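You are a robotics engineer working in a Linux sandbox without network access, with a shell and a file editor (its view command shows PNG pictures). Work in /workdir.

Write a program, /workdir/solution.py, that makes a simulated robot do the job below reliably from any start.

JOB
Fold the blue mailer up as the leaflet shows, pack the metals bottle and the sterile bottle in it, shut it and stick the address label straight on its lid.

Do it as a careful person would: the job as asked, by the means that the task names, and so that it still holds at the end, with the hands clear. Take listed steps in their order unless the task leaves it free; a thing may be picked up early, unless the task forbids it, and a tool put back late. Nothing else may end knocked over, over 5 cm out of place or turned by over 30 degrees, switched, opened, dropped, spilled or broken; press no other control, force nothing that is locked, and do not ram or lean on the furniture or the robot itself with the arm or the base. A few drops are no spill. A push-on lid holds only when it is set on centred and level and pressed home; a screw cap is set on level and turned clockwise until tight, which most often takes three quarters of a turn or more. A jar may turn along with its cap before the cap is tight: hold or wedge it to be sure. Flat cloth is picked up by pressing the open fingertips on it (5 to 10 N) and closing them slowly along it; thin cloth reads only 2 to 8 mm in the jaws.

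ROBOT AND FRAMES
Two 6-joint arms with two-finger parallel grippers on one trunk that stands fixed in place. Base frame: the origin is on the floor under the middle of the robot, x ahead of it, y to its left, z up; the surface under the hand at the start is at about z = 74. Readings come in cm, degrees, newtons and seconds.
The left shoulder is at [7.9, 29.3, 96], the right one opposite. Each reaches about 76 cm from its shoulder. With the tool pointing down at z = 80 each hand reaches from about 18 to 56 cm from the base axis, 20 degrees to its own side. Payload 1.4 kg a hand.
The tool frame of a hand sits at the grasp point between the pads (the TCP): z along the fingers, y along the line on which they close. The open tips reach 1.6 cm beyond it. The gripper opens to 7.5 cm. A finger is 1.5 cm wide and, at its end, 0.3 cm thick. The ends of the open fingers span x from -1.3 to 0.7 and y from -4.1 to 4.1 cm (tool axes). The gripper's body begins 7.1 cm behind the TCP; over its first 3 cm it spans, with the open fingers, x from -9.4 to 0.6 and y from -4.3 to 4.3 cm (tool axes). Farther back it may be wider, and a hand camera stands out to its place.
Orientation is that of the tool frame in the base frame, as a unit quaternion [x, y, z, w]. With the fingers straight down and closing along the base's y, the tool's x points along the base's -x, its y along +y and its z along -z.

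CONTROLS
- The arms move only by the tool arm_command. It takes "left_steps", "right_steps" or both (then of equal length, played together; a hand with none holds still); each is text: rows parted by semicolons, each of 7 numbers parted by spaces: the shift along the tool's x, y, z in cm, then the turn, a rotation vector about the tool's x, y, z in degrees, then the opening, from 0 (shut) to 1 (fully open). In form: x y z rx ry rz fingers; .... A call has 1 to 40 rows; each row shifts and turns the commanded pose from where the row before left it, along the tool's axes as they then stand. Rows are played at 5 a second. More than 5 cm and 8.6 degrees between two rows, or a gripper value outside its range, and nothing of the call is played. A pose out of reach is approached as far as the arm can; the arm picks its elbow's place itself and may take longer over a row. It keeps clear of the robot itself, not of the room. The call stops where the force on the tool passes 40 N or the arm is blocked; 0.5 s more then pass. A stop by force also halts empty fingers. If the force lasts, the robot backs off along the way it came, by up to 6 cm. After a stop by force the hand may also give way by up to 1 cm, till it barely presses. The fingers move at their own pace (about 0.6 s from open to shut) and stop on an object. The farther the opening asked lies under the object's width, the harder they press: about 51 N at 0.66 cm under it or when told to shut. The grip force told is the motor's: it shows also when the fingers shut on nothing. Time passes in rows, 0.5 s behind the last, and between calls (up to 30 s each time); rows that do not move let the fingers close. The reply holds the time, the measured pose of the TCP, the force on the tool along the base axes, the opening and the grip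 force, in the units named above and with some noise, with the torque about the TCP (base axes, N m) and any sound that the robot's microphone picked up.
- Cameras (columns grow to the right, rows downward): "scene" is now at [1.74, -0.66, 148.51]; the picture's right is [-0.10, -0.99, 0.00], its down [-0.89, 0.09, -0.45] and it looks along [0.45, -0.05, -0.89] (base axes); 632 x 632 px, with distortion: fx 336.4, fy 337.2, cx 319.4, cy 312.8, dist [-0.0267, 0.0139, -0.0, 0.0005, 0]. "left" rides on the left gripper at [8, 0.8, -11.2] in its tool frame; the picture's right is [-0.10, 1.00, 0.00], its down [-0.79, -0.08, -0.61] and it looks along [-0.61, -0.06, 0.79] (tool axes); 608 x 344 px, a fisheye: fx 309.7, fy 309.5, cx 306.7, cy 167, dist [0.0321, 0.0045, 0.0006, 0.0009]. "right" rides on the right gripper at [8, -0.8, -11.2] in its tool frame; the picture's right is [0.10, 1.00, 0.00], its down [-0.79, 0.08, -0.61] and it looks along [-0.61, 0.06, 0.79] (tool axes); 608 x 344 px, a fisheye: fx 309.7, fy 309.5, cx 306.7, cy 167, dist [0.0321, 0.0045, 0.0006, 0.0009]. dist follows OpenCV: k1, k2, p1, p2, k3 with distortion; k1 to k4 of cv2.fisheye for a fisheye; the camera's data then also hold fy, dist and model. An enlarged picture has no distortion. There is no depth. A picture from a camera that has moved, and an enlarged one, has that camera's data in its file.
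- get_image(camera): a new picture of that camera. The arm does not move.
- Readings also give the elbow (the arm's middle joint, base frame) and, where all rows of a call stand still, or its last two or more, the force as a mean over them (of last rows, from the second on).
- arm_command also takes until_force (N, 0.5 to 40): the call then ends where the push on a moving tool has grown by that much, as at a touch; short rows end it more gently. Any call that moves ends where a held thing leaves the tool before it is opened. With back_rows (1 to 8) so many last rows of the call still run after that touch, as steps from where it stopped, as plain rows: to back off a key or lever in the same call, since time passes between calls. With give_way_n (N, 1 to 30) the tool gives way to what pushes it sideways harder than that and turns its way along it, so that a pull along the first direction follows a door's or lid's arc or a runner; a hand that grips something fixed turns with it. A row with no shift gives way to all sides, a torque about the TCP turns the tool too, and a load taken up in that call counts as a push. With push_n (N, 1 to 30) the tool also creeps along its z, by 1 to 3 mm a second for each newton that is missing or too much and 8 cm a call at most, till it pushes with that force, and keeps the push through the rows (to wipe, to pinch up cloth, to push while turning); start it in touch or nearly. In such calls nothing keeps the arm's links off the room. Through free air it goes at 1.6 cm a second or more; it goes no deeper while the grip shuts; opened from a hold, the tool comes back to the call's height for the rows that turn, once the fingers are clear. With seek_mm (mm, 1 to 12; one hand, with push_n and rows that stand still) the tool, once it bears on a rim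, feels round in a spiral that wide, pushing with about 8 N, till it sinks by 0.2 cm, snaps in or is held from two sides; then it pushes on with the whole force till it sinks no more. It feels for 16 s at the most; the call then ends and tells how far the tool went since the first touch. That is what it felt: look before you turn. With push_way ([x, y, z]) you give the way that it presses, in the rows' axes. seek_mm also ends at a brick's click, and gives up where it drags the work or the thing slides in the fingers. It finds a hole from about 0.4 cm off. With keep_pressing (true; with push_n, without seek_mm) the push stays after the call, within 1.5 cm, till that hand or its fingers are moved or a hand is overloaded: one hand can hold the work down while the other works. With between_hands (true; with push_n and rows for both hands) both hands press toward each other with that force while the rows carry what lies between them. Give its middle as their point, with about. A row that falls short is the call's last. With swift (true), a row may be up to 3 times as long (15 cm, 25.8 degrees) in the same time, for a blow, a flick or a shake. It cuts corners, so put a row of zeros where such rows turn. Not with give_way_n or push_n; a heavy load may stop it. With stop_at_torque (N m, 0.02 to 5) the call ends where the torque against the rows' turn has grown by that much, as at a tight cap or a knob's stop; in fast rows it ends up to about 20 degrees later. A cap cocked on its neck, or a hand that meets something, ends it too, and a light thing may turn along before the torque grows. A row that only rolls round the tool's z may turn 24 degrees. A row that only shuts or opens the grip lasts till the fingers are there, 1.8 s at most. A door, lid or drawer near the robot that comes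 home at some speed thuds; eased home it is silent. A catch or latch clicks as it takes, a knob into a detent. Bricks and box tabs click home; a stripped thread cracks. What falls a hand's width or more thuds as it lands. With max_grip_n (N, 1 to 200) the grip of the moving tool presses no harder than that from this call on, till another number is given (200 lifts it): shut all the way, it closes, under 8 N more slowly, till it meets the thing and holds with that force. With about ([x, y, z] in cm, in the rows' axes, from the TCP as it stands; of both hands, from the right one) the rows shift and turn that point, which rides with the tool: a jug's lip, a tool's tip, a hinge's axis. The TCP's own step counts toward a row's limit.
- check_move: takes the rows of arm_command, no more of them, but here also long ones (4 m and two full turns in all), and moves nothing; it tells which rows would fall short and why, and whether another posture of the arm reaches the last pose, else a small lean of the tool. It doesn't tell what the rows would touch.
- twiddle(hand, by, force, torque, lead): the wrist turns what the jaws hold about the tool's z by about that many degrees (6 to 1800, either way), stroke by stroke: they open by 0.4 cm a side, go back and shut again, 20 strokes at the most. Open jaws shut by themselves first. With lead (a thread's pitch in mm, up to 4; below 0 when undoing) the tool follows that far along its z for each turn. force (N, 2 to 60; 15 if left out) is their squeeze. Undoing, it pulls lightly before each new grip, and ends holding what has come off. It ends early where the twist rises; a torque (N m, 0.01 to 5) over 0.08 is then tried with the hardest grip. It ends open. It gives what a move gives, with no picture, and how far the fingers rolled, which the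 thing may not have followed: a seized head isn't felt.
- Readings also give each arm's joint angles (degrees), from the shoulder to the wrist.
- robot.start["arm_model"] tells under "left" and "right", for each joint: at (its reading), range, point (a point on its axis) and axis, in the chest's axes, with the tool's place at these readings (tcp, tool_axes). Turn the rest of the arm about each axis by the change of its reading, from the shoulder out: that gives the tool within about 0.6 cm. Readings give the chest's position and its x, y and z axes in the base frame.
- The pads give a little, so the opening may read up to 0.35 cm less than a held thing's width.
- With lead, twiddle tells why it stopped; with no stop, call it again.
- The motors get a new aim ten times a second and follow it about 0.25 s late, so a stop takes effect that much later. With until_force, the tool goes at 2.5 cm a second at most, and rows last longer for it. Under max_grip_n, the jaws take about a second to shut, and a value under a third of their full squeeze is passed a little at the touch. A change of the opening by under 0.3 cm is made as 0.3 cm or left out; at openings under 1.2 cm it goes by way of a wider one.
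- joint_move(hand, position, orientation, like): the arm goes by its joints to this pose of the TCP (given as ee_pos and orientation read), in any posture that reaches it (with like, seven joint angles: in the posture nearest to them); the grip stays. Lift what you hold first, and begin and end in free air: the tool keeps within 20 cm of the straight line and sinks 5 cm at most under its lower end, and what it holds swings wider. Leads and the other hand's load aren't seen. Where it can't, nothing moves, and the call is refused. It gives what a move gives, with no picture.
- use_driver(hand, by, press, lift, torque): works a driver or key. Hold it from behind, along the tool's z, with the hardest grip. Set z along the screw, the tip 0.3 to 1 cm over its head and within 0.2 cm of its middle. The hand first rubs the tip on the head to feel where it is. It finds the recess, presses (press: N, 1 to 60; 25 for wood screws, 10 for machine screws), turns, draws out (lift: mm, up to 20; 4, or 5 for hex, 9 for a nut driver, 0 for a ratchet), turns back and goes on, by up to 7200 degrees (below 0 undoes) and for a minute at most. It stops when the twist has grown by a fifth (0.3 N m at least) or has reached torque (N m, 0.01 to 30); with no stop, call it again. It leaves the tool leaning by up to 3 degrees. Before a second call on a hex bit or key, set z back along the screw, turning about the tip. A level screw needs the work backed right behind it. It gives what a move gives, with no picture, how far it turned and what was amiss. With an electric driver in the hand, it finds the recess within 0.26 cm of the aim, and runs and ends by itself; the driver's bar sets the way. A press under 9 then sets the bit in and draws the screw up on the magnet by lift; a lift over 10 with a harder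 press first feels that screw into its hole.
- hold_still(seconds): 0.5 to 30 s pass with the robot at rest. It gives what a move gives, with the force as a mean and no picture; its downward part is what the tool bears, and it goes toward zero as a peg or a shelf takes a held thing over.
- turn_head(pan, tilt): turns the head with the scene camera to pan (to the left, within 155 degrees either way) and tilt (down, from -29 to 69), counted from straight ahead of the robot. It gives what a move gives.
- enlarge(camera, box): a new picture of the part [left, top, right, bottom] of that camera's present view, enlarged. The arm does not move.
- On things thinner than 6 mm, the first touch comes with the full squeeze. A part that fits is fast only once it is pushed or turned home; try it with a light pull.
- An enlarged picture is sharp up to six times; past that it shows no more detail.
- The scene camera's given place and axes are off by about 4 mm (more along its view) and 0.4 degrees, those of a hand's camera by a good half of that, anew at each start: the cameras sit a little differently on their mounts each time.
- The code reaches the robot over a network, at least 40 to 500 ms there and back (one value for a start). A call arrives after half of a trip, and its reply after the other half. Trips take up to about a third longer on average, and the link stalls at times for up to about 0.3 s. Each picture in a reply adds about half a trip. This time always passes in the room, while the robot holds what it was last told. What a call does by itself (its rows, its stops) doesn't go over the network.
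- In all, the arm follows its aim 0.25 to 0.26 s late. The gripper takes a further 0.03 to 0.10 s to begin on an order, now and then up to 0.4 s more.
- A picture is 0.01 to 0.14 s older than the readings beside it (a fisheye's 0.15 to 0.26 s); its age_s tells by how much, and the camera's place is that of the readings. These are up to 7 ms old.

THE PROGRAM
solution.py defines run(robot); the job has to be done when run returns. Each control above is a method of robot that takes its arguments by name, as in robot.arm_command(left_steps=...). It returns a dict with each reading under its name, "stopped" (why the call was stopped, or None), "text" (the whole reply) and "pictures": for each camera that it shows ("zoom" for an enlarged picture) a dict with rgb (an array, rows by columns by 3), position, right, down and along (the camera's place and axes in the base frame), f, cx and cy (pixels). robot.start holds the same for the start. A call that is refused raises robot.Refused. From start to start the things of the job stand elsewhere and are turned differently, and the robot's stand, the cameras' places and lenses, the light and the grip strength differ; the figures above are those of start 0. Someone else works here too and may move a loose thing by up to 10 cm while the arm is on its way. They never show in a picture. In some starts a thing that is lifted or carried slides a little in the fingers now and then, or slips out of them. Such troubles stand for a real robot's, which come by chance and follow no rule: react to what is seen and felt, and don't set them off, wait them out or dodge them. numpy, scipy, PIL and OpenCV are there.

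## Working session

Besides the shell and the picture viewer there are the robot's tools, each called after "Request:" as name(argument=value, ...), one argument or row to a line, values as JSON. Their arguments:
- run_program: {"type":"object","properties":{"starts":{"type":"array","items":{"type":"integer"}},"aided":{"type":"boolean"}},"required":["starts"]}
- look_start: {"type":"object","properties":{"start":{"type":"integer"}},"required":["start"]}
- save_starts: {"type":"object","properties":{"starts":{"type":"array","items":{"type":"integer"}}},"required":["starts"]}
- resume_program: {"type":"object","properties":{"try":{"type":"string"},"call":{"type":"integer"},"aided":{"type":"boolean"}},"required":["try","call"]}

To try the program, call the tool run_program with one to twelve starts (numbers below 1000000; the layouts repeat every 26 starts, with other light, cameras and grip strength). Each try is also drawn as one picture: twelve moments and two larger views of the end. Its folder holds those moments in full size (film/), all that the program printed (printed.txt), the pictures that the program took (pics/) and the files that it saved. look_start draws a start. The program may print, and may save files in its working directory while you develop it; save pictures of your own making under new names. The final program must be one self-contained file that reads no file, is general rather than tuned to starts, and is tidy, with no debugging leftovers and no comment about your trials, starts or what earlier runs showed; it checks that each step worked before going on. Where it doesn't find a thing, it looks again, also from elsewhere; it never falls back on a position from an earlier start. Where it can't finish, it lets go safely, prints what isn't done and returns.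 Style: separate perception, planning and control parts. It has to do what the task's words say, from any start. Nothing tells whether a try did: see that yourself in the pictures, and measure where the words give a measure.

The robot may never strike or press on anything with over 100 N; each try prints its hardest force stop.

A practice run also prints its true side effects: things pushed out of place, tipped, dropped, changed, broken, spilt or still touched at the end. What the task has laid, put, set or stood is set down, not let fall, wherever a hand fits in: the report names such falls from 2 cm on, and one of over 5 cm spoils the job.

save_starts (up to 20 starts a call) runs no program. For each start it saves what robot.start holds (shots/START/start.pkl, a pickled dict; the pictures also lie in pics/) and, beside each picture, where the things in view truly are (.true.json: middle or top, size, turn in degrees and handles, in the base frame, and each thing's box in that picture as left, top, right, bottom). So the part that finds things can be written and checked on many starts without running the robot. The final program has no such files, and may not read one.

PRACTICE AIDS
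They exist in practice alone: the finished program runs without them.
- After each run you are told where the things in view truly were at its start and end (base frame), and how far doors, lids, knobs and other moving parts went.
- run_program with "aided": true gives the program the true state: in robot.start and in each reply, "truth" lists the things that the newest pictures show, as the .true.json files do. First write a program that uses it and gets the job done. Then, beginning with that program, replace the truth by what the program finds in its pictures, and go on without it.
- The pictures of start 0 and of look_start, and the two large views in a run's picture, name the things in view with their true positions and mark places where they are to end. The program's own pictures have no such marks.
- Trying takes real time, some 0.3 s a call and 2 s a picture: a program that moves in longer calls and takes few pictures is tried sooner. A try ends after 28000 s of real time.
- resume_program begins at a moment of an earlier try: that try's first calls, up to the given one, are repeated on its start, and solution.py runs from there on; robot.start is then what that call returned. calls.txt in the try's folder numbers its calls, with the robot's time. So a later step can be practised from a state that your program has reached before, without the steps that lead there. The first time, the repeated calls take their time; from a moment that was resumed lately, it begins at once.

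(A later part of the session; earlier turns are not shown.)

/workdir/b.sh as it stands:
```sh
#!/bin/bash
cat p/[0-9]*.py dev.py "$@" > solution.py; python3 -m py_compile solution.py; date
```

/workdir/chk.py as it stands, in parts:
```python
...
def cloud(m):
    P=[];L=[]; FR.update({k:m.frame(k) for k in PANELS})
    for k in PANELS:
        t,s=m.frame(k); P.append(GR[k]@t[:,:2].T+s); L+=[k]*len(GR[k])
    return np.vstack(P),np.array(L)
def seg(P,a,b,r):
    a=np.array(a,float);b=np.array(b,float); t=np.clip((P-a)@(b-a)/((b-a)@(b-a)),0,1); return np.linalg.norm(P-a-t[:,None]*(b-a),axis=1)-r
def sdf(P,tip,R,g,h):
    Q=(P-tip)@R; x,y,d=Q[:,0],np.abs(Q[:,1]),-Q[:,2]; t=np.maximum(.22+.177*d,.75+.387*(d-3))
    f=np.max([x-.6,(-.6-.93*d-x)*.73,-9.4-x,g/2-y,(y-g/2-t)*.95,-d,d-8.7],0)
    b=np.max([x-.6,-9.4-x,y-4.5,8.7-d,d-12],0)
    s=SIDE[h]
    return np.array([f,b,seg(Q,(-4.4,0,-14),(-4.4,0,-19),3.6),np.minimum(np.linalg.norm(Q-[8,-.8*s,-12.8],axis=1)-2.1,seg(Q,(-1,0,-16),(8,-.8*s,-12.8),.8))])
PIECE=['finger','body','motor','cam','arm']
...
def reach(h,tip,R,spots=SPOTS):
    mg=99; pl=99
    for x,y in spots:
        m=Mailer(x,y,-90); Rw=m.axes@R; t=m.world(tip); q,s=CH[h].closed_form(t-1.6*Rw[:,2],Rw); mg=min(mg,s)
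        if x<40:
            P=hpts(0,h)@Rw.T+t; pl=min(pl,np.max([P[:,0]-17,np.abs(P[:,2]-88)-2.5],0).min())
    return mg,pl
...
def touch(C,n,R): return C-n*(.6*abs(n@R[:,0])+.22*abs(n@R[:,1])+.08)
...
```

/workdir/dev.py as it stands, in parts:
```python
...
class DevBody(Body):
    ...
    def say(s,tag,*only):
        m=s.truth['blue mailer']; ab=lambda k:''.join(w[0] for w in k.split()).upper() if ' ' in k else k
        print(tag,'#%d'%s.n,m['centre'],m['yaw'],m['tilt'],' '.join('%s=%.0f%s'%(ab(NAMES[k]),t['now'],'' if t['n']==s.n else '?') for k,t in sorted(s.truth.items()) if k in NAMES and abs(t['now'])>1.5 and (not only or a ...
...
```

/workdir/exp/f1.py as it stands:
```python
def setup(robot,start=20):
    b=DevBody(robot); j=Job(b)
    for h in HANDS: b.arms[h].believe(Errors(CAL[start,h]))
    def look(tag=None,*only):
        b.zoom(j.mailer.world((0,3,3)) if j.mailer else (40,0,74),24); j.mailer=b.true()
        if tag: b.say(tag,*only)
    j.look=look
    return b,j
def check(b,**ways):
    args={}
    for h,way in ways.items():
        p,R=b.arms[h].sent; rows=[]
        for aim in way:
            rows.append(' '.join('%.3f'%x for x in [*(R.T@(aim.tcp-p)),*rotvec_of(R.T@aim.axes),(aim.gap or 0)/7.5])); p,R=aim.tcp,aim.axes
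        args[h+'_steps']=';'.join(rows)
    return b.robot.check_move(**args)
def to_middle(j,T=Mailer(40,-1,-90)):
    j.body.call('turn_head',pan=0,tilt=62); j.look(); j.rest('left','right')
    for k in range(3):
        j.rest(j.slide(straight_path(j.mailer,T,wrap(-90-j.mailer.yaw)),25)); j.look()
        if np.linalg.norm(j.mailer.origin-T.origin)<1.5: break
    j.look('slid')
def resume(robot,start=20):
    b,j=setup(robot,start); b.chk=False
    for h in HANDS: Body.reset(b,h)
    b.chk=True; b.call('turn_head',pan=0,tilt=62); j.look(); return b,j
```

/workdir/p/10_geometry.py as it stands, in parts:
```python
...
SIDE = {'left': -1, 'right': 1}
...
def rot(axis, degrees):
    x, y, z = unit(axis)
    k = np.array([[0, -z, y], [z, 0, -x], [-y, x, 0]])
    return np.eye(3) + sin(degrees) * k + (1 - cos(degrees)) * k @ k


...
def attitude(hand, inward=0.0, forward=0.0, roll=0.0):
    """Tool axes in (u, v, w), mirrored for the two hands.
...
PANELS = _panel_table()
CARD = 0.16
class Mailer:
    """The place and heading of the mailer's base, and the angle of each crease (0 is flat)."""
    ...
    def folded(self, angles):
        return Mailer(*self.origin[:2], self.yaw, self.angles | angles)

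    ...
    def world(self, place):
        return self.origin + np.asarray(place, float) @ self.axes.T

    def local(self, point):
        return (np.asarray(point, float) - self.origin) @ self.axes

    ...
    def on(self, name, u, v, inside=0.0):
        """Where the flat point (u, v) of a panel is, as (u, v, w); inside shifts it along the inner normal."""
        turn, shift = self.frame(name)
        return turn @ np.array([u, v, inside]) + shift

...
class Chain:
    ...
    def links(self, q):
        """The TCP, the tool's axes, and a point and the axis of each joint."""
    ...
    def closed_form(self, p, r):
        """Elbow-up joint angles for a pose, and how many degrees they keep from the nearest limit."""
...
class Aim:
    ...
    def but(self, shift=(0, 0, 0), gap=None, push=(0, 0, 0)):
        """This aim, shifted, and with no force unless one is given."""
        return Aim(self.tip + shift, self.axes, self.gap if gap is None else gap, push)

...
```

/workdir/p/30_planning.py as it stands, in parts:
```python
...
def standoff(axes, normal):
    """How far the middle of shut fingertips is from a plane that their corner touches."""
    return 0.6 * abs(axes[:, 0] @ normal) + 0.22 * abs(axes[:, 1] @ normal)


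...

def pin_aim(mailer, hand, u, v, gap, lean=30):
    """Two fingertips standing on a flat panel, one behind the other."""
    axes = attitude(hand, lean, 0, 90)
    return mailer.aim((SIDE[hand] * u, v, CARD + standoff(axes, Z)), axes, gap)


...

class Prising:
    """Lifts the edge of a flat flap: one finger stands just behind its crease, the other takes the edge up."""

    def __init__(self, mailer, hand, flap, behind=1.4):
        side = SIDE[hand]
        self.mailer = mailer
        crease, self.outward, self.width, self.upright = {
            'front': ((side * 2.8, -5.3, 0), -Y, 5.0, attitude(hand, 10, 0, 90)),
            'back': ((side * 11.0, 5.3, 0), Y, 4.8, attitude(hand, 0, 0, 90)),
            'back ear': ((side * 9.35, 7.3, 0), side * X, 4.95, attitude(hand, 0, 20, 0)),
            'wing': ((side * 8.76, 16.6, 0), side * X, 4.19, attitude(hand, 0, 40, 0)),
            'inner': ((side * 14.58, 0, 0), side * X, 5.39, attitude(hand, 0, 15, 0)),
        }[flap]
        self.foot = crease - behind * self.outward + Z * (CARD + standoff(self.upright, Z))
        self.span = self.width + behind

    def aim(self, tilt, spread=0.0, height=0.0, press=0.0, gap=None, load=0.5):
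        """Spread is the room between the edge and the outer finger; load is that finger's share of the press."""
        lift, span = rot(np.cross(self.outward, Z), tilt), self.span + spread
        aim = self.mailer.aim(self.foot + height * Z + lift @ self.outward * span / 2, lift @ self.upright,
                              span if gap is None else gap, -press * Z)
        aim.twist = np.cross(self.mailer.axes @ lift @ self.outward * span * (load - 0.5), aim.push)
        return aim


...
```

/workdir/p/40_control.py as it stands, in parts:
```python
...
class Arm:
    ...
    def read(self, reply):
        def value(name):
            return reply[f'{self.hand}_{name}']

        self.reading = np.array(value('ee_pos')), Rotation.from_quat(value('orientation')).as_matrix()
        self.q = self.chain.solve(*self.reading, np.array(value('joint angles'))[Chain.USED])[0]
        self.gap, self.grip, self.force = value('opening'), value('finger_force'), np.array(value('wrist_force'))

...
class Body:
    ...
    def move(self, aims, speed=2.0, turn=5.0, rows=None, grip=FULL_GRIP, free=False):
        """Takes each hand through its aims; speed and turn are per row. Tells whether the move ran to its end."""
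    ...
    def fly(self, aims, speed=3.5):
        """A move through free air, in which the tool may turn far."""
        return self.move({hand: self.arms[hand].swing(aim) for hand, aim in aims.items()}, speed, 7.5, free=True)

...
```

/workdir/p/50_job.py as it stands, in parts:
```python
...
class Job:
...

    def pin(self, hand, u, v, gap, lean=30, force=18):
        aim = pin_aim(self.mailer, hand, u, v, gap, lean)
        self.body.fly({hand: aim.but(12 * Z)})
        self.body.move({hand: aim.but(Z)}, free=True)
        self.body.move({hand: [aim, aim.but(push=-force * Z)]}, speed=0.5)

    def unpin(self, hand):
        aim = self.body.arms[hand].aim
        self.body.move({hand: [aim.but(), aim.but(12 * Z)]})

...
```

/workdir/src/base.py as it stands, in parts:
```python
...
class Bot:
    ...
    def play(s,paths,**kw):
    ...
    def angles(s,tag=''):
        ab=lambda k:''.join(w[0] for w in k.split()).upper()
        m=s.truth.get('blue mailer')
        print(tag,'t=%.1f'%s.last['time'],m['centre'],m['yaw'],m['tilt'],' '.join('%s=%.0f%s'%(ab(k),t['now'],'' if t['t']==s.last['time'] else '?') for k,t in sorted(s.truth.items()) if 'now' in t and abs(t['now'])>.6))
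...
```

View /workdir/v/s.png

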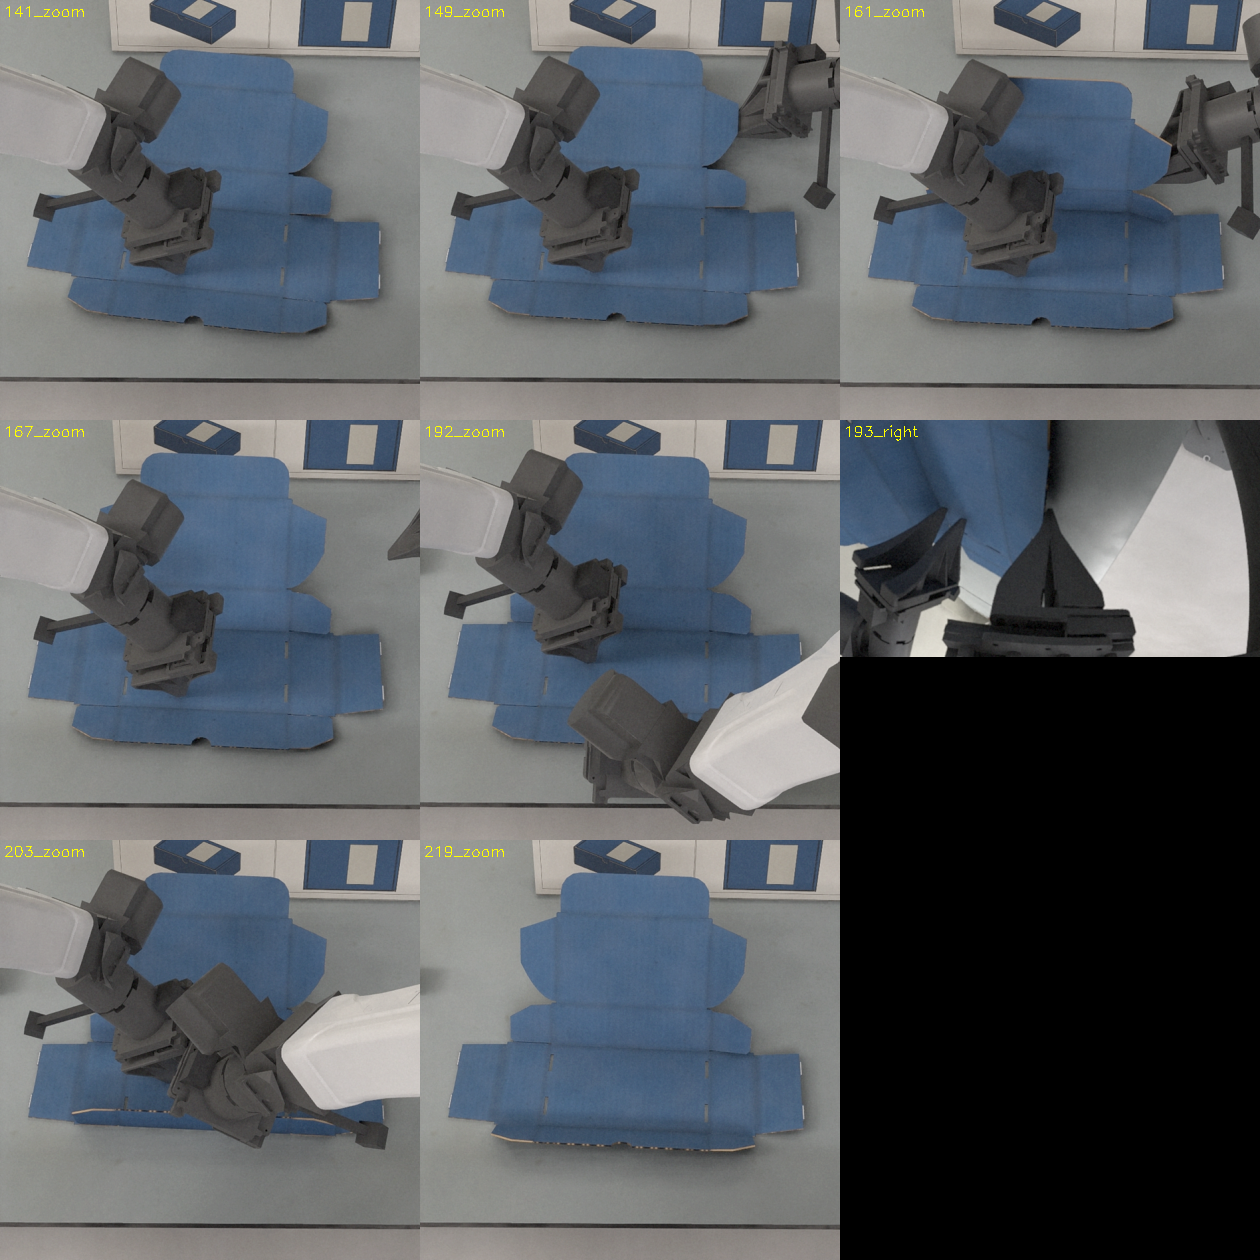

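```bash
cd /workdir && python3 - <<'E'
s=open('chk.py').read()
s=s.replace("""    s=SIDE[h]
    return np.array([f,b,""","""    s=SIDE[h]; m=Mailer(*AT,-90); Rw=m.axes@R; q=CH[h].closed_form(m.world(tip)-1.6*Rw[:,2],Rw)[0]; _,_,pt,ax=CH[h].links(q)
    w=tip+R@[-4.4,0,-16.6]; a5=ax[4]@m.axes; j4=m.local(pt[3]); el=m.local(pt[2]); a5=a5*np.sign(np.cross(a5,w-j4)@np.cross(Z,(w-m.local(pt[0]))*[1,1,0]))
    arm=np.min([seg(P,w,w+5.5*a5,3.4),seg(P,w,j4,3.6),seg(P,j4,el,4)],0)
    return np.array([f,b,""").replace("(8,-.8*s,-12.8),.8))])","(8,-.8*s,-12.8),.8)),arm])").replace("FR={}","FR={}; AT=(40,0)")
open('chk.py','w').write(s)
E
cat > t9.py <<'E'
exec(open('chk.py').read())
def maxang(tip,R,g,base,name='back',only=None):
    for a in range(60,176,4):
        P,L=cloud(Mailer(40,0,-90,base|{name:a})); k=P[:,2]>.6
        if only: k&=np.isin(L,only)
        S=sdf(P[k],tip,R,g,'left')
        if S.min()<0: i,j=np.unravel_index(S.argmin(),S.shape); return a,PIECE[i],str(L[k][j])
    return 180,
base={'front':16}
R=attitude('left',35,0,90); print(maxang(np.array([-2,-1.5,.5]),R,4,base))
for u,v,g in((-2,-2.5,4),(-4,-2.5,4),(-2,-2,6)):
  for hd in (0,20,35,50):
    for lean in (30,40):
        R=rot(Z,hd)@attitude('left',lean,0,90); tip=np.array([u,v,.16+standoff(R,Z) if 0 else .5])
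        print(u,v,g,hd,lean,maxang(tip,R,g,base),maxang(tip,R,g,base,only=['back','left back ear']),'j%.0f p%.1f'%reach('left',tip,R))
E
python3 t9.py
```

```text
(88, 'arm', 'tuck')
-2 -2.5 4 0 30 (92, 'arm', 'tuck') (180,) j49 p13.5
-2 -2.5 4 0 40 (92, 'arm', 'tuck') (180,) j45 p13.5
-2 -2.5 4 20 30 (96, 'arm', 'tuck') (180,) j42 p11.5
-2 -2.5 4 20 40 (100, 'arm', 'tuck') (180,) j34 p11.0
-2 -2.5 4 35 30 (100, 'arm', 'tuck') (180,) j39 p9.1
-2 -2.5 4 35 40 (108, 'arm', 'tuck') (180,) j30 p8.4
-2 -2.5 4 50 30 (104, 'body', 'lid') (180,) j38 p6.3
-2 -2.5 4 50 40 (108, 'body', 'lid') (180,) j27 p6.2
-4 -2.5 4 0 30 (92, 'arm', 'tuck') (180,) j47 p13.5
-4 -2.5 4 0 40 (92, 'arm', 'tuck') (180,) j44 p13.5
-4 -2.5 4 20 30 (96, 'arm', 'tuck') (180,) j40 p11.5
-4 -2.5 4 20 40 (100, 'arm', 'tuck') (180,) j33 p11.0
-4 -2.5 4 35 30 (100, 'arm', 'tuck') (180,) j37 p9.1
-4 -2.5 4 35 40 (108, 'arm', 'tuck') (180,) j28 p8.4
-4 -2.5 4 50 30 (100, 'body', 'lid') (180,) j35 p6.3
-4 -2.5 4 50 40 (108, 'body', 'lid') (180,) j25 p6.2
-2 -2 6 0 30 (92, 'arm', 'tuck') (128, 'finger', 'back') j50 p14.0
-2 -2 6 0 40 (92, 'arm', 'tuck') (124, 'finger', 'back') j46 p14.0
-2 -2 6 20 30 (96, 'arm', 'tuck') (140, 'finger', 'back') j44 p12.0
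-2 -2 6 20 40 (100, 'arm', 'tuck') (140, 'finger', 'back') j36 p11.5
-2 -2 6 35 30 (96, 'finger', 'lid') (140, 'finger', 'back') j40 p9.6
-2 -2 6 35 40 (100, 'finger', 'lid') (148, 'finger', 'back') j31 p8.9
-2 -2 6 50 30 (100, 'finger', 'lid') (160, 'finger', 'back') j39 p6.8
-2 -2 6 50 40 (104, 'finger', 'lid') (168, 'finger', 'back') j28 p6.2
```

```bash
cd /workdir && python3 - <<'E'
s=open('p/30_planning.py').read()
a=s.index("def pin_aim"); b=s.index("class Prising")
s=s[:a]+'''def pin_aim(mailer, hand, u, v, gap, lean):
    """Two fingertips standing on a flat panel; u is counted toward the hand's own side."""
    axes = attitude(hand, *lean)
    return mailer.aim((SIDE[hand] * u, v, CARD + standoff(axes, Z)), axes, gap)


def rest_after(angle):
    """The angle to which a crease springs back after it was bent so far."""
    return max(0.0, 0.55 * angle - 3.7)


def sweep(mailer, hand, name, keys, back_to=None):
    """Aims for shut fingers that push a panel round its crease, and aims that let it come back gently.

    Each key holds the panel's angle, the flat place (u, v) that is touched, and the tool's attitude; u is
    counted toward the hand's own side.
    """
    keys = np.array(keys, float)
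    _, crease, away, _ = PANELS[name]

    def aim(angle, strain):
        u, v, *lean = [np.interp(angle, keys[:, 0], column) for column in keys[:, 1:].T]
        state, axes, spot = mailer.folded({name: angle}), attitude(hand, *lean), np.array([SIDE[hand] * u, v])
        normal = state.normal(name)
        place = state.on(name, *spot, -CARD / 2 - standoff(axes, normal))
        place[2] = max(place[2], standoff(axes, Z) + 0.35)
        return mailer.aim(place, axes, 0, normal * crease_stiffness(name) * max(0, strain) / ((spot - crease) @ away))

    first, last = keys[[0, -1], 0]
    rest = max(rest_after(last), mailer.angles[name])
    forth = [aim(a, min(a - mailer.angles[name], a - rest_after(a))) for a in np.r_[np.arange(first, last - 2, 6), last]]
    back = [aim(a, 0.7 * (a - rest)) for a in np.arange(last - 6, (rest - 8 if back_to is None else back_to), -6)]
    return forth, back


def crease_stiffness(name):
    """N cm for each degree; it goes with the crease's length."""
    _, crease, away, outline = PANELS[name]
    points = np.array(outline)
    on_crease = points[np.abs((points - crease) @ away) < 0.05]
    return 0.0175 * np.ptp(on_crease @ (away[1], away[0]))


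'''+s[b:]
open('p/30_planning.py','w').write(s)
s=open('p/50_job.py').read()
s=s.replace("lean=30, force=18","lean, force=16")
open('p/50_job.py','w').write(s)
s=open('exp/g2.py').read()
open('exp/g0.py','w').write(s[:s.index('def run')]+'''
def L(m,*d): return m.axes@np.array(d,float)
''')
E
cat > exp/g2.py <<'E'
def run(robot):
    b,j=resume(robot); m=j.mailer
    j.pin('left',1,-3,7.5,(0,35,0),18); j.look('pinned %s'%b.arms['left'].force)
    keys=[(8,7.5,16,55,15,0),(30,7.5,15,55,10,0),(50,7,13.2,55,0,0),(75,6.5,11.3,58,-10,0),(105,6.5,10,55,-10,0),(135,6.5,9.6,50,-10,0),(168,6.5,9.4,45,-10,0)]
    W,B=sweep(m,'right','back',keys)
    out=W[0].but(L(m,8,0,0))
    b.fly({'right':out.but(8*Z)}); b.move({'right':out},free=True); play(b,j,'right',[W[0]],'in',5,'back','wing','lid',speed=1)
    play(b,j,'right',W[1:17],'back',8,'back','wing','lid',speed=1); j.look()
    play(b,j,'right',W[17:21],'back',2,'back','wing','lid',speed=1); j.look(); print(b.arms['left'].force)
    a=b.arms['left'].aim
    b.move({'left':[a.but(),a.but(L(m,0,-1,1))]},speed=.5); b.say('up')
    b.move({'left':[a.but(L(m,-2,-5,3)),a.but(L(m,-18,-6,5))]}); j.look('away')
    play(b,j,'right',W[21:],'back',3,'back','wing','lid',speed=1); j.look()
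    play(b,j,'right',B,'ret',4,'back','wing','lid',speed=1)
    b.move({'right':[B[-1].but(L(m,2,1,0)),B[-1].but(L(m,11,1,3))]}); j.look('out')
E
./b.sh exp/f1.py exp/g0.py exp/g2.py
```

```text
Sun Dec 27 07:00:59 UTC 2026
```

Request:
resume_program(
  try="036_start20",
  call=96,
  aided=true,
)

```text
start 20: the program ran to its end; ended at 260 s after 51 calls; force stops 0; side effects: none; picture: runs/040_start20/film.png
truly, at the start (base frame, cm): blue mailer middle [37.1, 5.7, 74.1], turned -92.0 degrees; metals bottle middle [34.9, 36.2, 75.7], turned 122.0 degrees; blue mailer inside top [37.5, 5.6, 74.2], turned -92.0 degrees; sterile bottle middle [55.1, 32.0, 75.7], turned -4.0 degrees; address label middle [40.3, -43.4, 81.5], turned -75.0 degrees; blue mailer left inner wall middle [37.8, 23.2, 74.1], turned to 0.0 degrees (shut 90.0, open 0.0); blue mailer left wall top middle [37.7, 20.5, 74.1], turned to 0.0 degrees (shut 90.0, open 0.0); blue mailer right front ear middle [29.1, -5.7, 74.1], turned to -0.0 degrees (shut 90.0, open 0.0); blue mailer left front ear middle [29.9, 17.6, 74.1], turned to -0.0 degrees (shut 90.0, open 0.0); blue mailer left outer wall middle [37.6, 17.8, 74.1], turned to 0.0 degrees (shut 90.0, open 0.0); blue mailer right outer wall middle [36.7, -6.4, 74.1], turned to 0.0 degrees (shut 90.0, open 0.0); blue mailer right wall top middle [36.6, -9.2, 74.1], turned to 0.0 degrees (shut 90.0, open 0.0); blue mailer right inner wall middle [36.5, -11.8, 74.1], turned to 0.0 degrees (shut 90.0, open 0.0); blue mailer left back ear middle [45.2, 17.0, 74.1], turned to 0.0 degrees (shut 90.0, open 0.0); blue mailer front wall middle [29.4, 5.9, 74.1], turned to 0.0 degrees (shut 90.0, open 0.0); blue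 mailer right back ear middle [44.3, -6.2, 74.1], turned to 0.0 degrees (shut 90.0, open 0.0)
truly, at the end (base frame, cm): blue mailer middle [34.6, 4.6, 74.1], turned -106.0 degrees; metals bottle middle [34.9, 36.2, 75.7], turned 122.0 degrees; blue mailer inside top [35.0, 4.5, 74.2], turned -106.0 degrees; sterile bottle middle [55.1, 32.0, 75.7], turned -4.0 degrees; address label middle [40.3, -43.4, 81.5], turned -75.0 degrees; blue mailer left front ear middle [30.5, 17.8, 74.7], turned to 0.0 degrees (shut 90.0, open 0.0); blue mailer left wall top middle [38.6, 18.9, 74.2], turned to 0.0 degrees (shut 90.0, open 0.0); blue mailer left inner wall middle [39.3, 21.5, 74.2], turned to -0.0 degrees (shut 90.0, open 0.0); blue mailer left outer wall middle [37.9, 16.3, 74.1], turned to 0.6 degrees (shut 90.0, open 0.0); blue mailer right lid wing middle [41.4, -8.2, 83.4], turned to 20.3 degrees (shut 90.0, open 0.0); blue mailer left back ear middle [44.0, 14.1, 76.1], turned to 0.2 degrees (shut 90.0, open 0.0); blue mailer right back ear middle [37.3, -8.2, 76.4], turned to 11.9 degrees (shut 90.0, open 0.0); blue mailer left lid wing middle [47.6, 12.0, 83.1], turned to 0.5 degrees (shut 90.0, open 0.0); blue mailer front wall middle [27.2, 6.7, 74.8], turned to 15.7 degrees (shut 90.0, open 0.0); blue mailer right inner wall middle [29.9, -12.2, 74.8], turned to 15.4 degrees (shut 90.0, open 0.0); blue mailer back wall middle [40.9, 2.8, 76.3], turned to 59.9 degrees (shut 90.0, open 0.0)
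truly, parts that move: blue mailer left inner wall turns from 90 (shut) to 0 (open) degrees: 0 at the start, 0 to 0 on the way, -0 at the end; blue mailer left wall top turns from 90 (shut) to 0 (open) degrees: 0 at the start, 0 to 0 on the way, 0 at the end; blue mailer right front ear turns from 90 (shut) to 0 (open) degrees: -0 at the start, -0 to 1.3 on the way, 1.1 at the end; blue mailer left front ear turns from 90 (shut) to 0 (open) degrees: -0 at the start, -0 to 0.1 on the way, 0 at the end; blue mailer left outer wall turns from 90 (shut) to 0 (open) degrees: 0 at the start, 0 to 0.8 on the way, 0.6 at the end; blue mailer right outer wall turns from 90 (shut) to 0 (open) degrees: 0 at the start, -3.7 to 0.1 on the way, -0 at the end; blue mailer right wall top turns from 90 (shut) to 0 (open) degrees: 0 at the start, 0 to 3.9 on the way, 1.1 at the end; blue mailer right inner wall turns from 90 (shut) to 0 (open) degrees: 0 at the start, 0 to 15.4 on the way, 15.4 at the end
SHORT 10 left hand would fall short: (row 7: the arm would meet the robot's body; short by 1.8 cm and 3.0 degrees; no clear posture reaches the last pose from 
pinned [-0.8 -0.7 16.1] #12 [40.3, 1.7, 74.1] -96.0 0 back=17 front=16 RBE=16 RI=15?
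in e[ 1.6  0.6 -0.4] F[-6. -5.  2.] #18 [40.6, 2.1, 74.1] -93.0 0 back=20 RBE=16 RW=9
back e[ 1.1  0.7 -0.9] F[ 6. -4. -3.] #20 [40.7, 2.1, 74.1] -93.0 0 back=52 lid=3 RBE=16 RW=36
back e[0.5 0.8 0.1] F[ 9. -3. -1.] #22 [40.6, 2.1, 74.1] -93.0 0 back=102 lid=2 RBE=16 RW=20
back e[0.5 1.  0.4] F[ 9. -3.  2.] #25 [40.6, 2.1, 74.2] -93.0 1 back=110 RBE=14 RW=20
back e[0.5 1.5 0.8] F[ 8. -3.  4.] #27 [40.6, 2.1, 74.2] -93.0 1 back=113 lid=-4 RBE=13 RW=20
[-3.   2.8 20.5]
up #30 [35.0, 4.2, 74.1] -103.0 0 back=65 front=16 RBE=12 RI=15 RW=20
away #33 [35.0, 4.3, 74.1] -103.0 0 back=65 front=16? RBE=12 RI=15? RW=20
back e[ 1.3 -2.2 -2.3] F[-1. -0.  2.] #35 [34.7, 4.5, 74.1] -105.0 0 back=61 RBE=12 RW=20
back e[ 1.2 -1.4 -1.2] F[ 0. -6.  8.] #37 [34.7, 4.5, 74.1] -105.0 0 back=60 RBE=12 RW=20
back e[ 1.2 -1.3 -1. ] F[-2. -2.  2.] #39 [34.7, 4.5, 74.1] -105.0 0 back=60 RBE=12 RW=20
ret e[ 0.5 -0.9 -1.4] F[-0.  1. -2.] #42 [34.6, 4.6, 74.1] -106.0 0 back=60 RBE=12 RW=20
ret e[ 0.1 -0.7 -0.7] F[-4.  0.  1.] #44 [34.6, 4.6, 74.1] -106.0 0 back=60 RBE=12 RW=20
ret e[-0.1 -0.2 -0. ] F[-4.  1.  1.] #46 [34.6, 4.6, 74.1] -106.0 0 back=60 RBE=12 RW=20
ret e[-0.  -0.  -0.1] F[-6.  1.  2.] #48 [34.6, 4.6, 74.1] -106.0 0 back=60 RBE=12 RW=20
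out #51 [34.6, 4.6, 74.1] -106.0 0 back=60 front=16 RBE=12 RI=15 RW=20
```

```bash
cd /workdir && cat > exp/g2.py <<'E'
def run(robot):
    b,j=resume(robot); m=j.mailer
    j.pin('left',3,2.2,4,(35,0,90),18); j.look('pinned %s'%b.arms['left'].force); m=j.mailer
    keys=[(6,5.5,-9.8,20,25,90),(30,5.5,-9.5,25,25,90),(70,5.5,-9.4,32,22,85),(110,5.5,-9.3,35,12,80),(170,5.5,-9.3,35,0,75)]
    W,B=sweep(m,'right','front',keys); out=W[0].but(L(m,0,-1.8,0))
    b.fly({'right':out.but(9*Z)}); b.move({'right':out.but(Z)},free=True); dz=touch(b,'right',out); W=[w.but(dz*Z*(i<3),push=w.push) for i,w in enumerate(W)]
    play(b,j,'right',W,'front',7,'front',speed=.8); j.look()
    play(b,j,'right',B,'ret',20,'front',speed=1)
    b.move({'right':[B[-1].but(L(m,0,-1.5,0)),B[-1].but(L(m,3,-1.5,8))]}); j.rest('right'); j.unpin('left')
    j.pin('left',3,-.8,4,(35,0,90),18); j.look('front done'); m=j.mailer
    keys=[(8,11.3,16,55,15,0),(30,10,15.5,55,10,0),(50,8,14.5,55,0,0),(80,7,13,58,-10,0)]
    W,B=sweep(m,'right','back',keys)
    out=W[0].but(L(m,4,0,0))
    b.fly({'right':out.but(8*Z)}); b.move({'right':out},free=True)
    play(b,j,'right',W,'back',7,'back','wing','lid',speed=1); j.look()
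    play(b,j,'right',B,'ret',20,'back','wing','lid',speed=1)
    j.unpin('left'); j.pin('left',16.5,0,7.2,(38,0,90),24); j.look('side %s'%b.arms['left'].force); m=j.mailer
    keys=[(32,9.5,15.5,55,10,0),(50,7.5,14.5,55,0,0),(80,6.5,13,58,-10,0),(110,6.5,11.5,55,-10,0),(140,6.5,9.8,50,-10,0),(168,6.5,9.4,45,-10,0)]
    W,B=sweep(m,'right','back',keys)
    play(b,j,'right',W[:15],'back',5,'back','wing','lid',speed=1); j.look()
    play(b,j,'right',W[15:],'back',3,'back','wing','lid','front',speed=1); j.look()
    play(b,j,'right',B,'ret',8,'back','wing','lid',speed=1)
    b.move({'right':[B[-1].but(L(m,2,1,0)),B[-1].but(L(m,11,1,3))]}); j.unpin('left'); j.rest('left','right'); j.look('out')
E
./b.sh exp/f1.py exp/g0.py exp/g2.py
```

```text
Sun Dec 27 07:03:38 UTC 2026
```

Request:
resume_program(
  try="036_start20",
  call=96,
  aided=true,
)

```text
start 20: the program ran to its end; ended at 332 s after 93 calls; force stops 0; side effects: none; picture: runs/041_start20/film.png
truly, at the start (base frame, cm): blue mailer middle [37.1, 5.7, 74.1], turned -92.0 degrees; metals bottle middle [34.9, 36.2, 75.7], turned 122.0 degrees; blue mailer inside top [37.5, 5.6, 74.2], turned -92.0 degrees; sterile bottle middle [55.1, 32.0, 75.7], turned -4.0 degrees; address label middle [40.3, -43.4, 81.5], turned -75.0 degrees; blue mailer left inner wall middle [37.8, 23.2, 74.1], turned to 0.0 degrees (shut 90.0, open 0.0); blue mailer left wall top middle [37.7, 20.5, 74.1], turned to 0.0 degrees (shut 90.0, open 0.0); blue mailer right front ear middle [29.1, -5.7, 74.1], turned to -0.0 degrees (shut 90.0, open 0.0); blue mailer left front ear middle [29.9, 17.6, 74.1], turned to -0.0 degrees (shut 90.0, open 0.0); blue mailer left outer wall middle [37.6, 17.8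, 74.1], turned to 0.0 degrees (shut 90.0, open 0.0); blue mailer right outer wall middle [36.7, -6.4, 74.1], turned to 0.0 degrees (shut 90.0, open 0.0); blue mailer right wall top middle [36.6, -9.2, 74.1], turned to 0.0 degrees (shut 90.0, open 0.0); blue mailer right inner wall middle [36.5, -11.8, 74.1], turned to 0.0 degrees (shut 90.0, open 0.0); blue mailer left back ear middle [45.2, 17.0, 74.1], turned to 0.0 degrees (shut 90.0, open 0.0); blue mailer front wall middle [29.4, 5.9, 74.1], turned to 0.0 degrees (shut 90.0, open 0.0); blue mailer right back ear middle [44.3, -6.2, 74.1], turned to 0.0 degrees (shut 90.0, open 0.0)
truly, at the end (base frame, cm): blue mailer middle [35.1, 6.0, 74.1], turned -114.0 degrees; metals bottle middle [34.9, 36.2, 75.7], turned 122.0 degrees; blue mailer inside top [35.5, 5.8, 74.2], turned -114.0 degrees; sterile bottle middle [55.1, 32.0, 75.7], turned -4.0 degrees; address label middle [40.3, -43.4, 81.5], turned -75.0 degrees; blue mailer left inner wall middle [42.3, 21.9, 74.1], turned to 1.3 degrees (shut 90.0, open 0.0); blue mailer left front ear middle [34.0, 19.2, 76.1], turned to 0.1 degrees (shut 90.0, open 0.0); blue mailer right inner wall middle [27.9, -9.9, 74.8], turned to 15.4 degrees (shut 90.0, open 0.0); blue mailer left wall top middle [41.2, 19.5, 74.1], turned to -1.4 degrees (shut 90.0, open 0.0); blue mailer right front ear middle [24.4, -2.0, 76.1], turned to 0.3 degrees (shut 90.0, open 0.0); blue mailer right wall top middle [29.0, -7.5, 74.1], turned to 0.1 degrees (shut 90.0, open 0.0); blue mailer left outer wall middle [40.1, 17.0, 74.1], turned to 0.1 degrees (shut 90.0, open 0.0); blue mailer right outer wall middle [30.1, -5.1, 74.1], turned to 0.0 degrees (shut 90.0, open 0.0); blue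 mailer left back ear middle [46.5, 13.6, 75.4], turned to -0.6 degrees (shut 90.0, open 0.0); blue mailer right back ear middle [36.7, -7.4, 75.9], turned to 16.4 degrees (shut 90.0, open 0.0); blue mailer left lid wing middle [52.2, 9.9, 79.9], turned to -1.3 degrees (shut 90.0, open 0.0)
truly, parts that move: blue mailer left inner wall turns from 90 (shut) to 0 (open) degrees: 0 at the start, 0 to 4.3 on the way, 1.3 at the end; blue mailer left wall top turns from 90 (shut) to 0 (open) degrees: 0 at the start, -1.9 to 4.6 on the way, -1.4 at the end; blue mailer right front ear turns from 90 (shut) to 0 (open) degrees: -0 at the start, -0 to 1.3 on the way, 0.3 at the end; blue mailer left front ear turns from 90 (shut) to 0 (open) degrees: -0 at the start, -0 to 0.1 on the way, 0.1 at the end; blue mailer left outer wall turns from 90 (shut) to 0 (open) degrees: 0 at the start, -0.1 to 2.1 on the way, 0.1 at the end; blue mailer right outer wall turns from 90 (shut) to 0 (open) degrees: 0 at the start, -0.3 to 0.3 on the way, 0 at the end; blue mailer right wall top turns from 90 (shut) to 0 (open) degrees: 0 at the start, 0 to 0.1 on the way, 0.1 at the end; blue mailer right inner wall turns from 90 (shut) to 0 (open) degrees: 0 at the start, 0 to 15.4 on the way, 15.4 at the end
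pinned [-0.1  0.5 21.3] #12 [40.3, 1.7, 74.1] -96.0 0 back=17 front=16 RBE=16 RI=15?
touch 0.24 [-3. -3. 13.]
 up [-0.19 -0.1  -0.05]
front e[ 0.1 -0.5 -0. ] F[-2.  2. -1.] #22 [40.4, 1.7, 74.1] -96.0 0 front=34
front e[-0.2  0.9  0.5] F[-5. -2.  2.] #24 [40.4, 1.7, 74.1] -96.0 0 front=90
front e[0.3 2.3 0.4] F[-3. -1.  1.] #26 [40.4, 1.7, 74.1] -96.0 0 front=64
front e[ 1.2  0.5 -0.6] F[-4. -2.  6.] #28 [40.4, 1.7, 74.1] -96.0 0 front=64
ret e[ 0.2  0.1 -0.1] F[ 3.  2. -2.] #31 [40.4, 1.7, 74.1] -96.0 0 front=64
front done #46 [40.4, 1.7, 74.1] -96.0 0 back=17 front=59 RBE=16? RI=15?
back e[ 0.7  0.3 -0.8] F[ 1. -3. -2.] #52 [40.4, 1.7, 74.1] -96.0 0 back=35 lid=3 RBE=16 RW=42
back e[ 1.4  0.8 -0.3] F[ 3. -6. -2.] #54 [40.4, 1.7, 74.1] -96.0 0 back=73 lid=5 RBE=16 RW=21
ret e[0.1 0.1 0. ] F[0. 0. 2.] #57 [40.4, 1.7, 74.1] -96.0 0 back=44 lid=2 RBE=16 RW=25
side [ 0.8  1.5 23.5] #66 [39.2, 3.3, 74.1] -97.0 0 back=33 front=59? LI=2 RBE=16 RI=15? RW=20
back e[ 0.2 -0.4 -0.4] F[ 6. -1. -3.] #68 [39.2, 3.5, 76.5] -97.0 10 back=38 RBE=16 RW=24
back e[ 0.5 -0.  -0.4] F[ 6. -2. -3.] #70 [37.9, 4.1, 76.3] -102.0 10 back=59 RBE=16 RW=20
back e[ 0.6 -0.6 -1. ] F[ 4. -2. -3.] #72 [36.2, 5.1, 74.6] -109.0 3 back=69 RBE=16 RW=20
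back e[ 0.9 -1.1 -1.5] F[ 2. -1.  3.] #75 [35.3, 5.9, 74.1] -114.0 0 back=62 front=59? lid=2 RBE=16 RW=22
back e[ 1.5 -1.6 -2.1] F[ 3. -2.  6.] #77 [35.1, 6.0, 74.1] -114.0 0 back=60 front=59? lid=2? RBE=16 RW=26
back e[ 1.3 -0.8 -1. ] F[-5. -4.  8.] #79 [35.1, 6.0, 74.3] -114.0 1 back=57 front=59? lid=2? RBE=16 RW=26
ret e[ 0.5 -0.5 -0.8] F[-1.  0. -3.] #82 [35.1, 6.0, 74.9] -114.0 4 back=53 lid=3 RBE=16 RW=28
ret e[ 0.1  0.2 -0.1] F[-4.  1.  1.] #84 [35.1, 6.0, 74.5] -114.0 2 back=48 lid=3 RBE=16 RW=21
out #93 [35.1, 6.0, 74.1] -114.0 0 back=34? front=59? RBE=16 RI=15 RW=20?
```

```bash
cd /workdir && python3 - <<'E'
s=open('p/30_planning.py').read()
s=s.replace("return 0.0175 * np.ptp","return 0.013 * np.ptp")
s=s.replace('''def pin_aim(mailer, hand, u, v, gap, lean):''','''def pin_aim(mailer, hand, u, v, gap, lean, heading=0.0):''').replace('''    axes = attitude(hand, *lean)
    return mailer.aim((SIDE[hand] * u, v, CARD''','''    axes = rot(Z, -SIDE[hand] * heading) @ attitude(hand, lean, 0, 90)
    return mailer.aim((SIDE[hand] * u, v, CARD''')
open('p/30_planning.py','w').write(s)
s=open('p/50_job.py').read()
s=s.replace("lean, force=16","lean, heading=0, force=18").replace("u, v, gap, lean)","u, v, gap, lean, heading)")
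open('p/50_job.py','w').write(s)
E
cat > exp/g2.py <<'E'
def run(robot):
    b,j=resume(robot); m=j.mailer
    j.pin('left',1,-2.3,4.5,38,20,20); j.look('pinned %s'%b.arms['left'].force); m=j.mailer
    keys=[(8,11.3,16,55,15,0),(30,10,15.5,55,10,0),(50,8,14.5,55,0,0),(80,7,12,58,-10,0),(108,6.5,10.5,55,-10,0)]
    W,B=sweep(m,'right','back',keys)
    out=W[0].but(L(m,4,0,0))
    b.fly({'right':out.but(8*Z)}); b.move({'right':out},free=True)
    play(b,j,'right',W,'back',9,'back','wing','lid',speed=1); j.look()
    play(b,j,'right',B,'ret',20,'back','wing','lid',speed=1)
    b.move({'right':[B[-1].but(L(m,2,1,-.5)),B[-1].but(L(m,10,1,0))]}); j.rest('right'); j.unpin('left')
    j.pin('left',3,2.2,4,35,0,18); j.look('back 1'); m=j.mailer
    keys=[(6,5.5,-9.8,20,25,90),(30,5.5,-9.3,25,25,90),(70,5.5,-8.7,32,22,85),(110,5.5,-8.5,35,12,80),(168,5.5,-8.7,35,0,75)]
    W,B=sweep(m,'right','front',keys); out=W[0].but(L(m,0,-1.8,0))
    b.fly({'right':out.but(9*Z)}); b.move({'right':out.but(Z)},free=True); dz=touch(b,'right',out); W=[w.but(dz*Z*(i<3),push=w.push) for i,w in enumerate(W)]
    play(b,j,'right',W,'front',7,'front',speed=.8); j.look()
    play(b,j,'right',B,'ret',20,'front',speed=1)
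    b.move({'right':[B[-1].but(L(m,0,-1.5,0)),B[-1].but(L(m,3,-1.5,8))]}); j.rest('right'); j.unpin('left'); j.rest('left'); j.look('front done'); m=j.mailer
    j.pin('left',16.5,0,7,38,0,24); j.look('side %s'%b.arms['left'].force); m=j.mailer
    keys=[(44,7.5,14.5,55,0,0),(80,6.5,13,58,-10,0),(110,6.5,11.5,55,-10,0),(140,6.5,9.6,50,-10,0),(168,6.5,9.2,45,-10,0)]
    W,B=sweep(m,'right','back',keys); out=W[0].but(L(m,8,0,0))
    b.fly({'right':out.but(8*Z)}); b.move({'right':out},free=True)
    play(b,j,'right',W[:15],'back',5,'back','wing','lid',speed=1); j.look()
    play(b,j,'right',W[15:],'back',4,'back','wing','lid','front',speed=1); j.look()
    play(b,j,'right',B,'ret',8,'back','wing','lid',speed=1)
    b.move({'right':[B[-1].but(L(m,2,1,0)),B[-1].but(L(m,11,1,3))]}); j.unpin('left'); j.rest('left','right'); j.look('out')
E
./b.sh exp/f1.py exp/g0.py exp/g2.py
```

```text
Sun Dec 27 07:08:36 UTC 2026
```

Request:
resume_program(
  try="036_start20",
  call=96,
  aided=true,
)

```text
start 20: the program ran to its end; ended at 359 s after 109 calls; force stops 2, the hardest at 40 N; side effects: none; picture: runs/042_start20/film.png
truly, at the start (base frame, cm): blue mailer middle [37.1, 5.7, 74.1], turned -92.0 degrees; metals bottle middle [34.9, 36.2, 75.7], turned 122.0 degrees; blue mailer inside top [37.5, 5.6, 74.2], turned -92.0 degrees; sterile bottle middle [55.1, 32.0, 75.7], turned -4.0 degrees; address label middle [40.3, -43.4, 81.5], turned -75.0 degrees; blue mailer left inner wall middle [37.8, 23.2, 74.1], turned to 0.0 degrees (shut 90.0, open 0.0); blue mailer left wall top middle [37.7, 20.5, 74.1], turned to 0.0 degrees (shut 90.0, open 0.0); blue mailer right front ear middle [29.1, -5.7, 74.1], turned to -0.0 degrees (shut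 90.0, open 0.0); blue mailer left front ear middle [29.9, 17.6, 74.1], turned to -0.0 degrees (shut 90.0, open 0.0); blue mailer left outer wall middle [37.6, 17.8, 74.1], turned to 0.0 degrees (shut 90.0, open 0.0); blue mailer right outer wall middle [36.7, -6.4, 74.1], turned to 0.0 degrees (shut 90.0, open 0.0); blue mailer right wall top middle [36.6, -9.2, 74.1], turned to 0.0 degrees (shut 90.0, open 0.0); blue mailer right inner wall middle [36.5, -11.8, 74.1], turned to 0.0 degrees (shut 90.0, open 0.0); blue mailer left back ear middle [45.2, 17.0, 74.1], turned to 0.0 degrees (shut 90.0, open 0.0); blue mailer front wall middle [29.4, 5.9, 74.1], turned to 0.0 degrees (shut 90.0, open 0.0); blue mailer right back ear middle [44.3, -6.2, 74.1], turned to 0.0 degrees (shut 90.0, open 0.0)
truly, at the end (base frame, cm): blue mailer middle [43.5, 1.8, 75.3], turned -83.0 degrees; metals bottle middle [34.9, 36.2, 75.7], turned 122.0 degrees; blue mailer inside top [43.9, 1.9, 75.3], turned -83.0 degrees; sterile bottle middle [55.1, 32.0, 75.7], turned -4.0 degrees; address label middle [40.3, -43.4, 81.5], turned -75.0 degrees; blue mailer right inner wall middle [45.7, -15.4, 76.0], turned to 15.4 degrees (shut 90.0, open 0.0); blue mailer right front ear middle [37.7, -10.5, 77.7], turned to 0.9 degrees (shut 90.0, open 0.0); blue mailer right wall top middle [45.2, -12.9, 75.3], turned to 0.5 degrees (shut 90.0, open 0.0); blue mailer right outer wall middle [44.9, -10.2, 75.3], turned to 0.2 degrees (shut 90.0, open 0.0); blue mailer left inner wall middle [41.5, 19.2, 75.3], turned to 0.9 degrees (shut 90.0, open 0.0); blue mailer left front ear middle [35.0, 12.6, 77.7], turned to 0.0 degrees (shut 90.0, open 0.0); blue mailer left wall top middle [41.8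, 16.6, 75.3], turned to -1.0 degrees (shut 90.0, open 0.0); label feeder middle [44.4, -42.3, 77.7], turned -75.0 degrees; blue mailer left outer wall middle [42.1, 13.9, 75.3], turned to 0.2 degrees (shut 90.0, open 0.0); blue mailer right back ear middle [52.3, -8.8, 74.4], turned to 6.5 degrees (shut 90.0, open 0.0); blue mailer left back ear middle [49.6, 14.3, 74.1], turned to 0.2 degrees (shut 90.0, open 0.0)
truly, parts that move: blue mailer left inner wall turns from 90 (shut) to 0 (open) degrees: 0 at the start, 0 to 1.3 on the way, 0.9 at the end; blue mailer left wall top turns from 90 (shut) to 0 (open) degrees: 0 at the start, -1.2 to 0 on the way, -1 at the end; blue mailer right front ear turns from 90 (shut) to 0 (open) degrees: -0 at the start, -0 to 1.3 on the way, 0.9 at the end; blue mailer left front ear turns from 90 (shut) to 0 (open) degrees: -0 at the start, -0 to 0.1 on the way, 0 at the end; blue mailer left outer wall turns from 90 (shut) to 0 (open) degrees: 0 at the start, -0.2 to 0.7 on the way, 0.2 at the end; blue mailer right outer wall turns from 90 (shut) to 0 (open) degrees: 0 at the start, -0.1 to 0.2 on the way, 0.2 at the end; blue mailer right wall top turns from 90 (shut) to 0 (open) degrees: 0 at the start, 0 to 0.7 on the way, 0.5 at the end; blue mailer right inner wall turns from 90 (shut) to 0 (open) degrees: 0 at the start, 0 to 15.4 on the way, 15.4 at the end
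pinned [-2.   0.3 21. ] #12 [40.3, 1.8, 74.1] -96.0 0 back=17 front=16 RBE=16 RI=15?
back e[ 0.9  0.7 -0.9] F[ 6. -2. -3.] #18 [40.3, 1.8, 74.1] -96.0 0 back=48 lid=5 RBE=16 RW=36
back e[ 0.5  1.1 -0.3] F[ 7. -2. -0.] #20 [40.3, 1.8, 74.1] -96.0 0 back=97 lid=-4 RBE=16 RW=20
ret e[-0.1 -0.  -0. ] F[-4.  0.  1.] #23 [40.3, 1.8, 74.1] -96.0 0 back=59 RBE=16 RW=20
back 1 #38 [40.3, 1.8, 74.1] -96.0 0 back=46 front=16 RBE=16 RI=15? RW=20?
touch 0.23 [-6. -2. 19.]
 up [-0.16 -0.27 -0.11]
front e[ 0.4 -1.  -0.6] F[-2.  2. -1.] #48 [40.4, 1.8, 74.1] -96.0 0 front=26
front e[ 0.6 -2.3 -0.9] F[-11.  -3.   4.] #50 [40.9, 1.8, 74.1] -93.0 0 front=33
STOP 52 stopped in row 7 (left hand): the force on the tool passed its limit at 40 N (the readings are from after the stop); the commanded pose is now the mea
front e[0. 0. 0.] F[2. 0. 0.] #52 [42.3, 1.9, 74.1] -89.0 0 front=21
front e[ 0.6  0.5 -0.3] F[-3. -2.  4.] #54 [43.6, 1.9, 74.1] -82.0 0 front=11
ret e[-0.1 -0.1  0.1] F[ 3.  2. -2.] #57 [43.6, 1.9, 74.1] -82.0 0 front=15
RESET 69 left [ 6.5  4.4 -5.8 11.6 14.7  2.3]
front done #71 [43.6, 1.8, 74.1] -82.0 0 back=43? front=15? RBE=16 RI=15 RW=19?
side [-2.   1.8 24.2] #78 [43.6, 1.8, 74.1] -82.0 0 back=43 front=15 RBE=16? RI=15 RW=19?
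RESET 80 right [-0.5  5.2 -8.5  4.9 -0.7 -0.1]
back e[ 0.2 -4.  -0.8] F[ 2.  0. -2.] #85 [43.6, 1.8, 74.1] -82.0 0 back=41 RBE=16 RW=19
SHORT 86 right hand would fall short: (row 5: the arm can't take that pose from this posture; short by 1.1 cm and 1.0 degrees; another posture of the arm reach
back e[ 0.2 -1.  -1.9] F[-6. -2.  1.] #87 [43.6, 1.8, 74.1] -82.0 0 back=36 RBE=16 RW=16
STOP 89 stopped in row 4 (right hand): the force on the tool passed its limit at 40 N (the readings are from after the stop); the commanded pose is now the me
back e[0. 0. 0.] F[-5. -0.  1.] #89 [43.4, 1.9, 74.1] -83.0 0 back=11 RBE=4 RW=16?
back e[ 0.5 -1.  -2. ] F[ 7.  0. -1.] #92 [43.3, 1.9, 74.1] -83.0 0 back=13 front=15? RBE=6 RW=16?
back e[ 0.5 -0.6 -0.8] F[-6. -4.  7.] #94 [43.3, 1.9, 74.1] -83.0 0 back=13 front=15? RBE=6 RW=16?
ret e[ 0.1 -0.4 -1.1] F[-5.  0.  1.] #97 [43.3, 1.9, 74.1] -83.0 0 back=13 RBE=6 RW=16?
ret e[ 0.1 -1.4 -0.4] F[ 4.  1. -1.] #99 [43.3, 1.9, 74.1] -83.0 0 back=13 RBE=6 RW=14
RESET 107 left [ 8.8  8.3 -3.2  7.7 14.4  5.6]
out #109 [43.5, 1.8, 75.3] -83.0 13 back=14? front=15? RBE=6 RI=15 RW=14?
```

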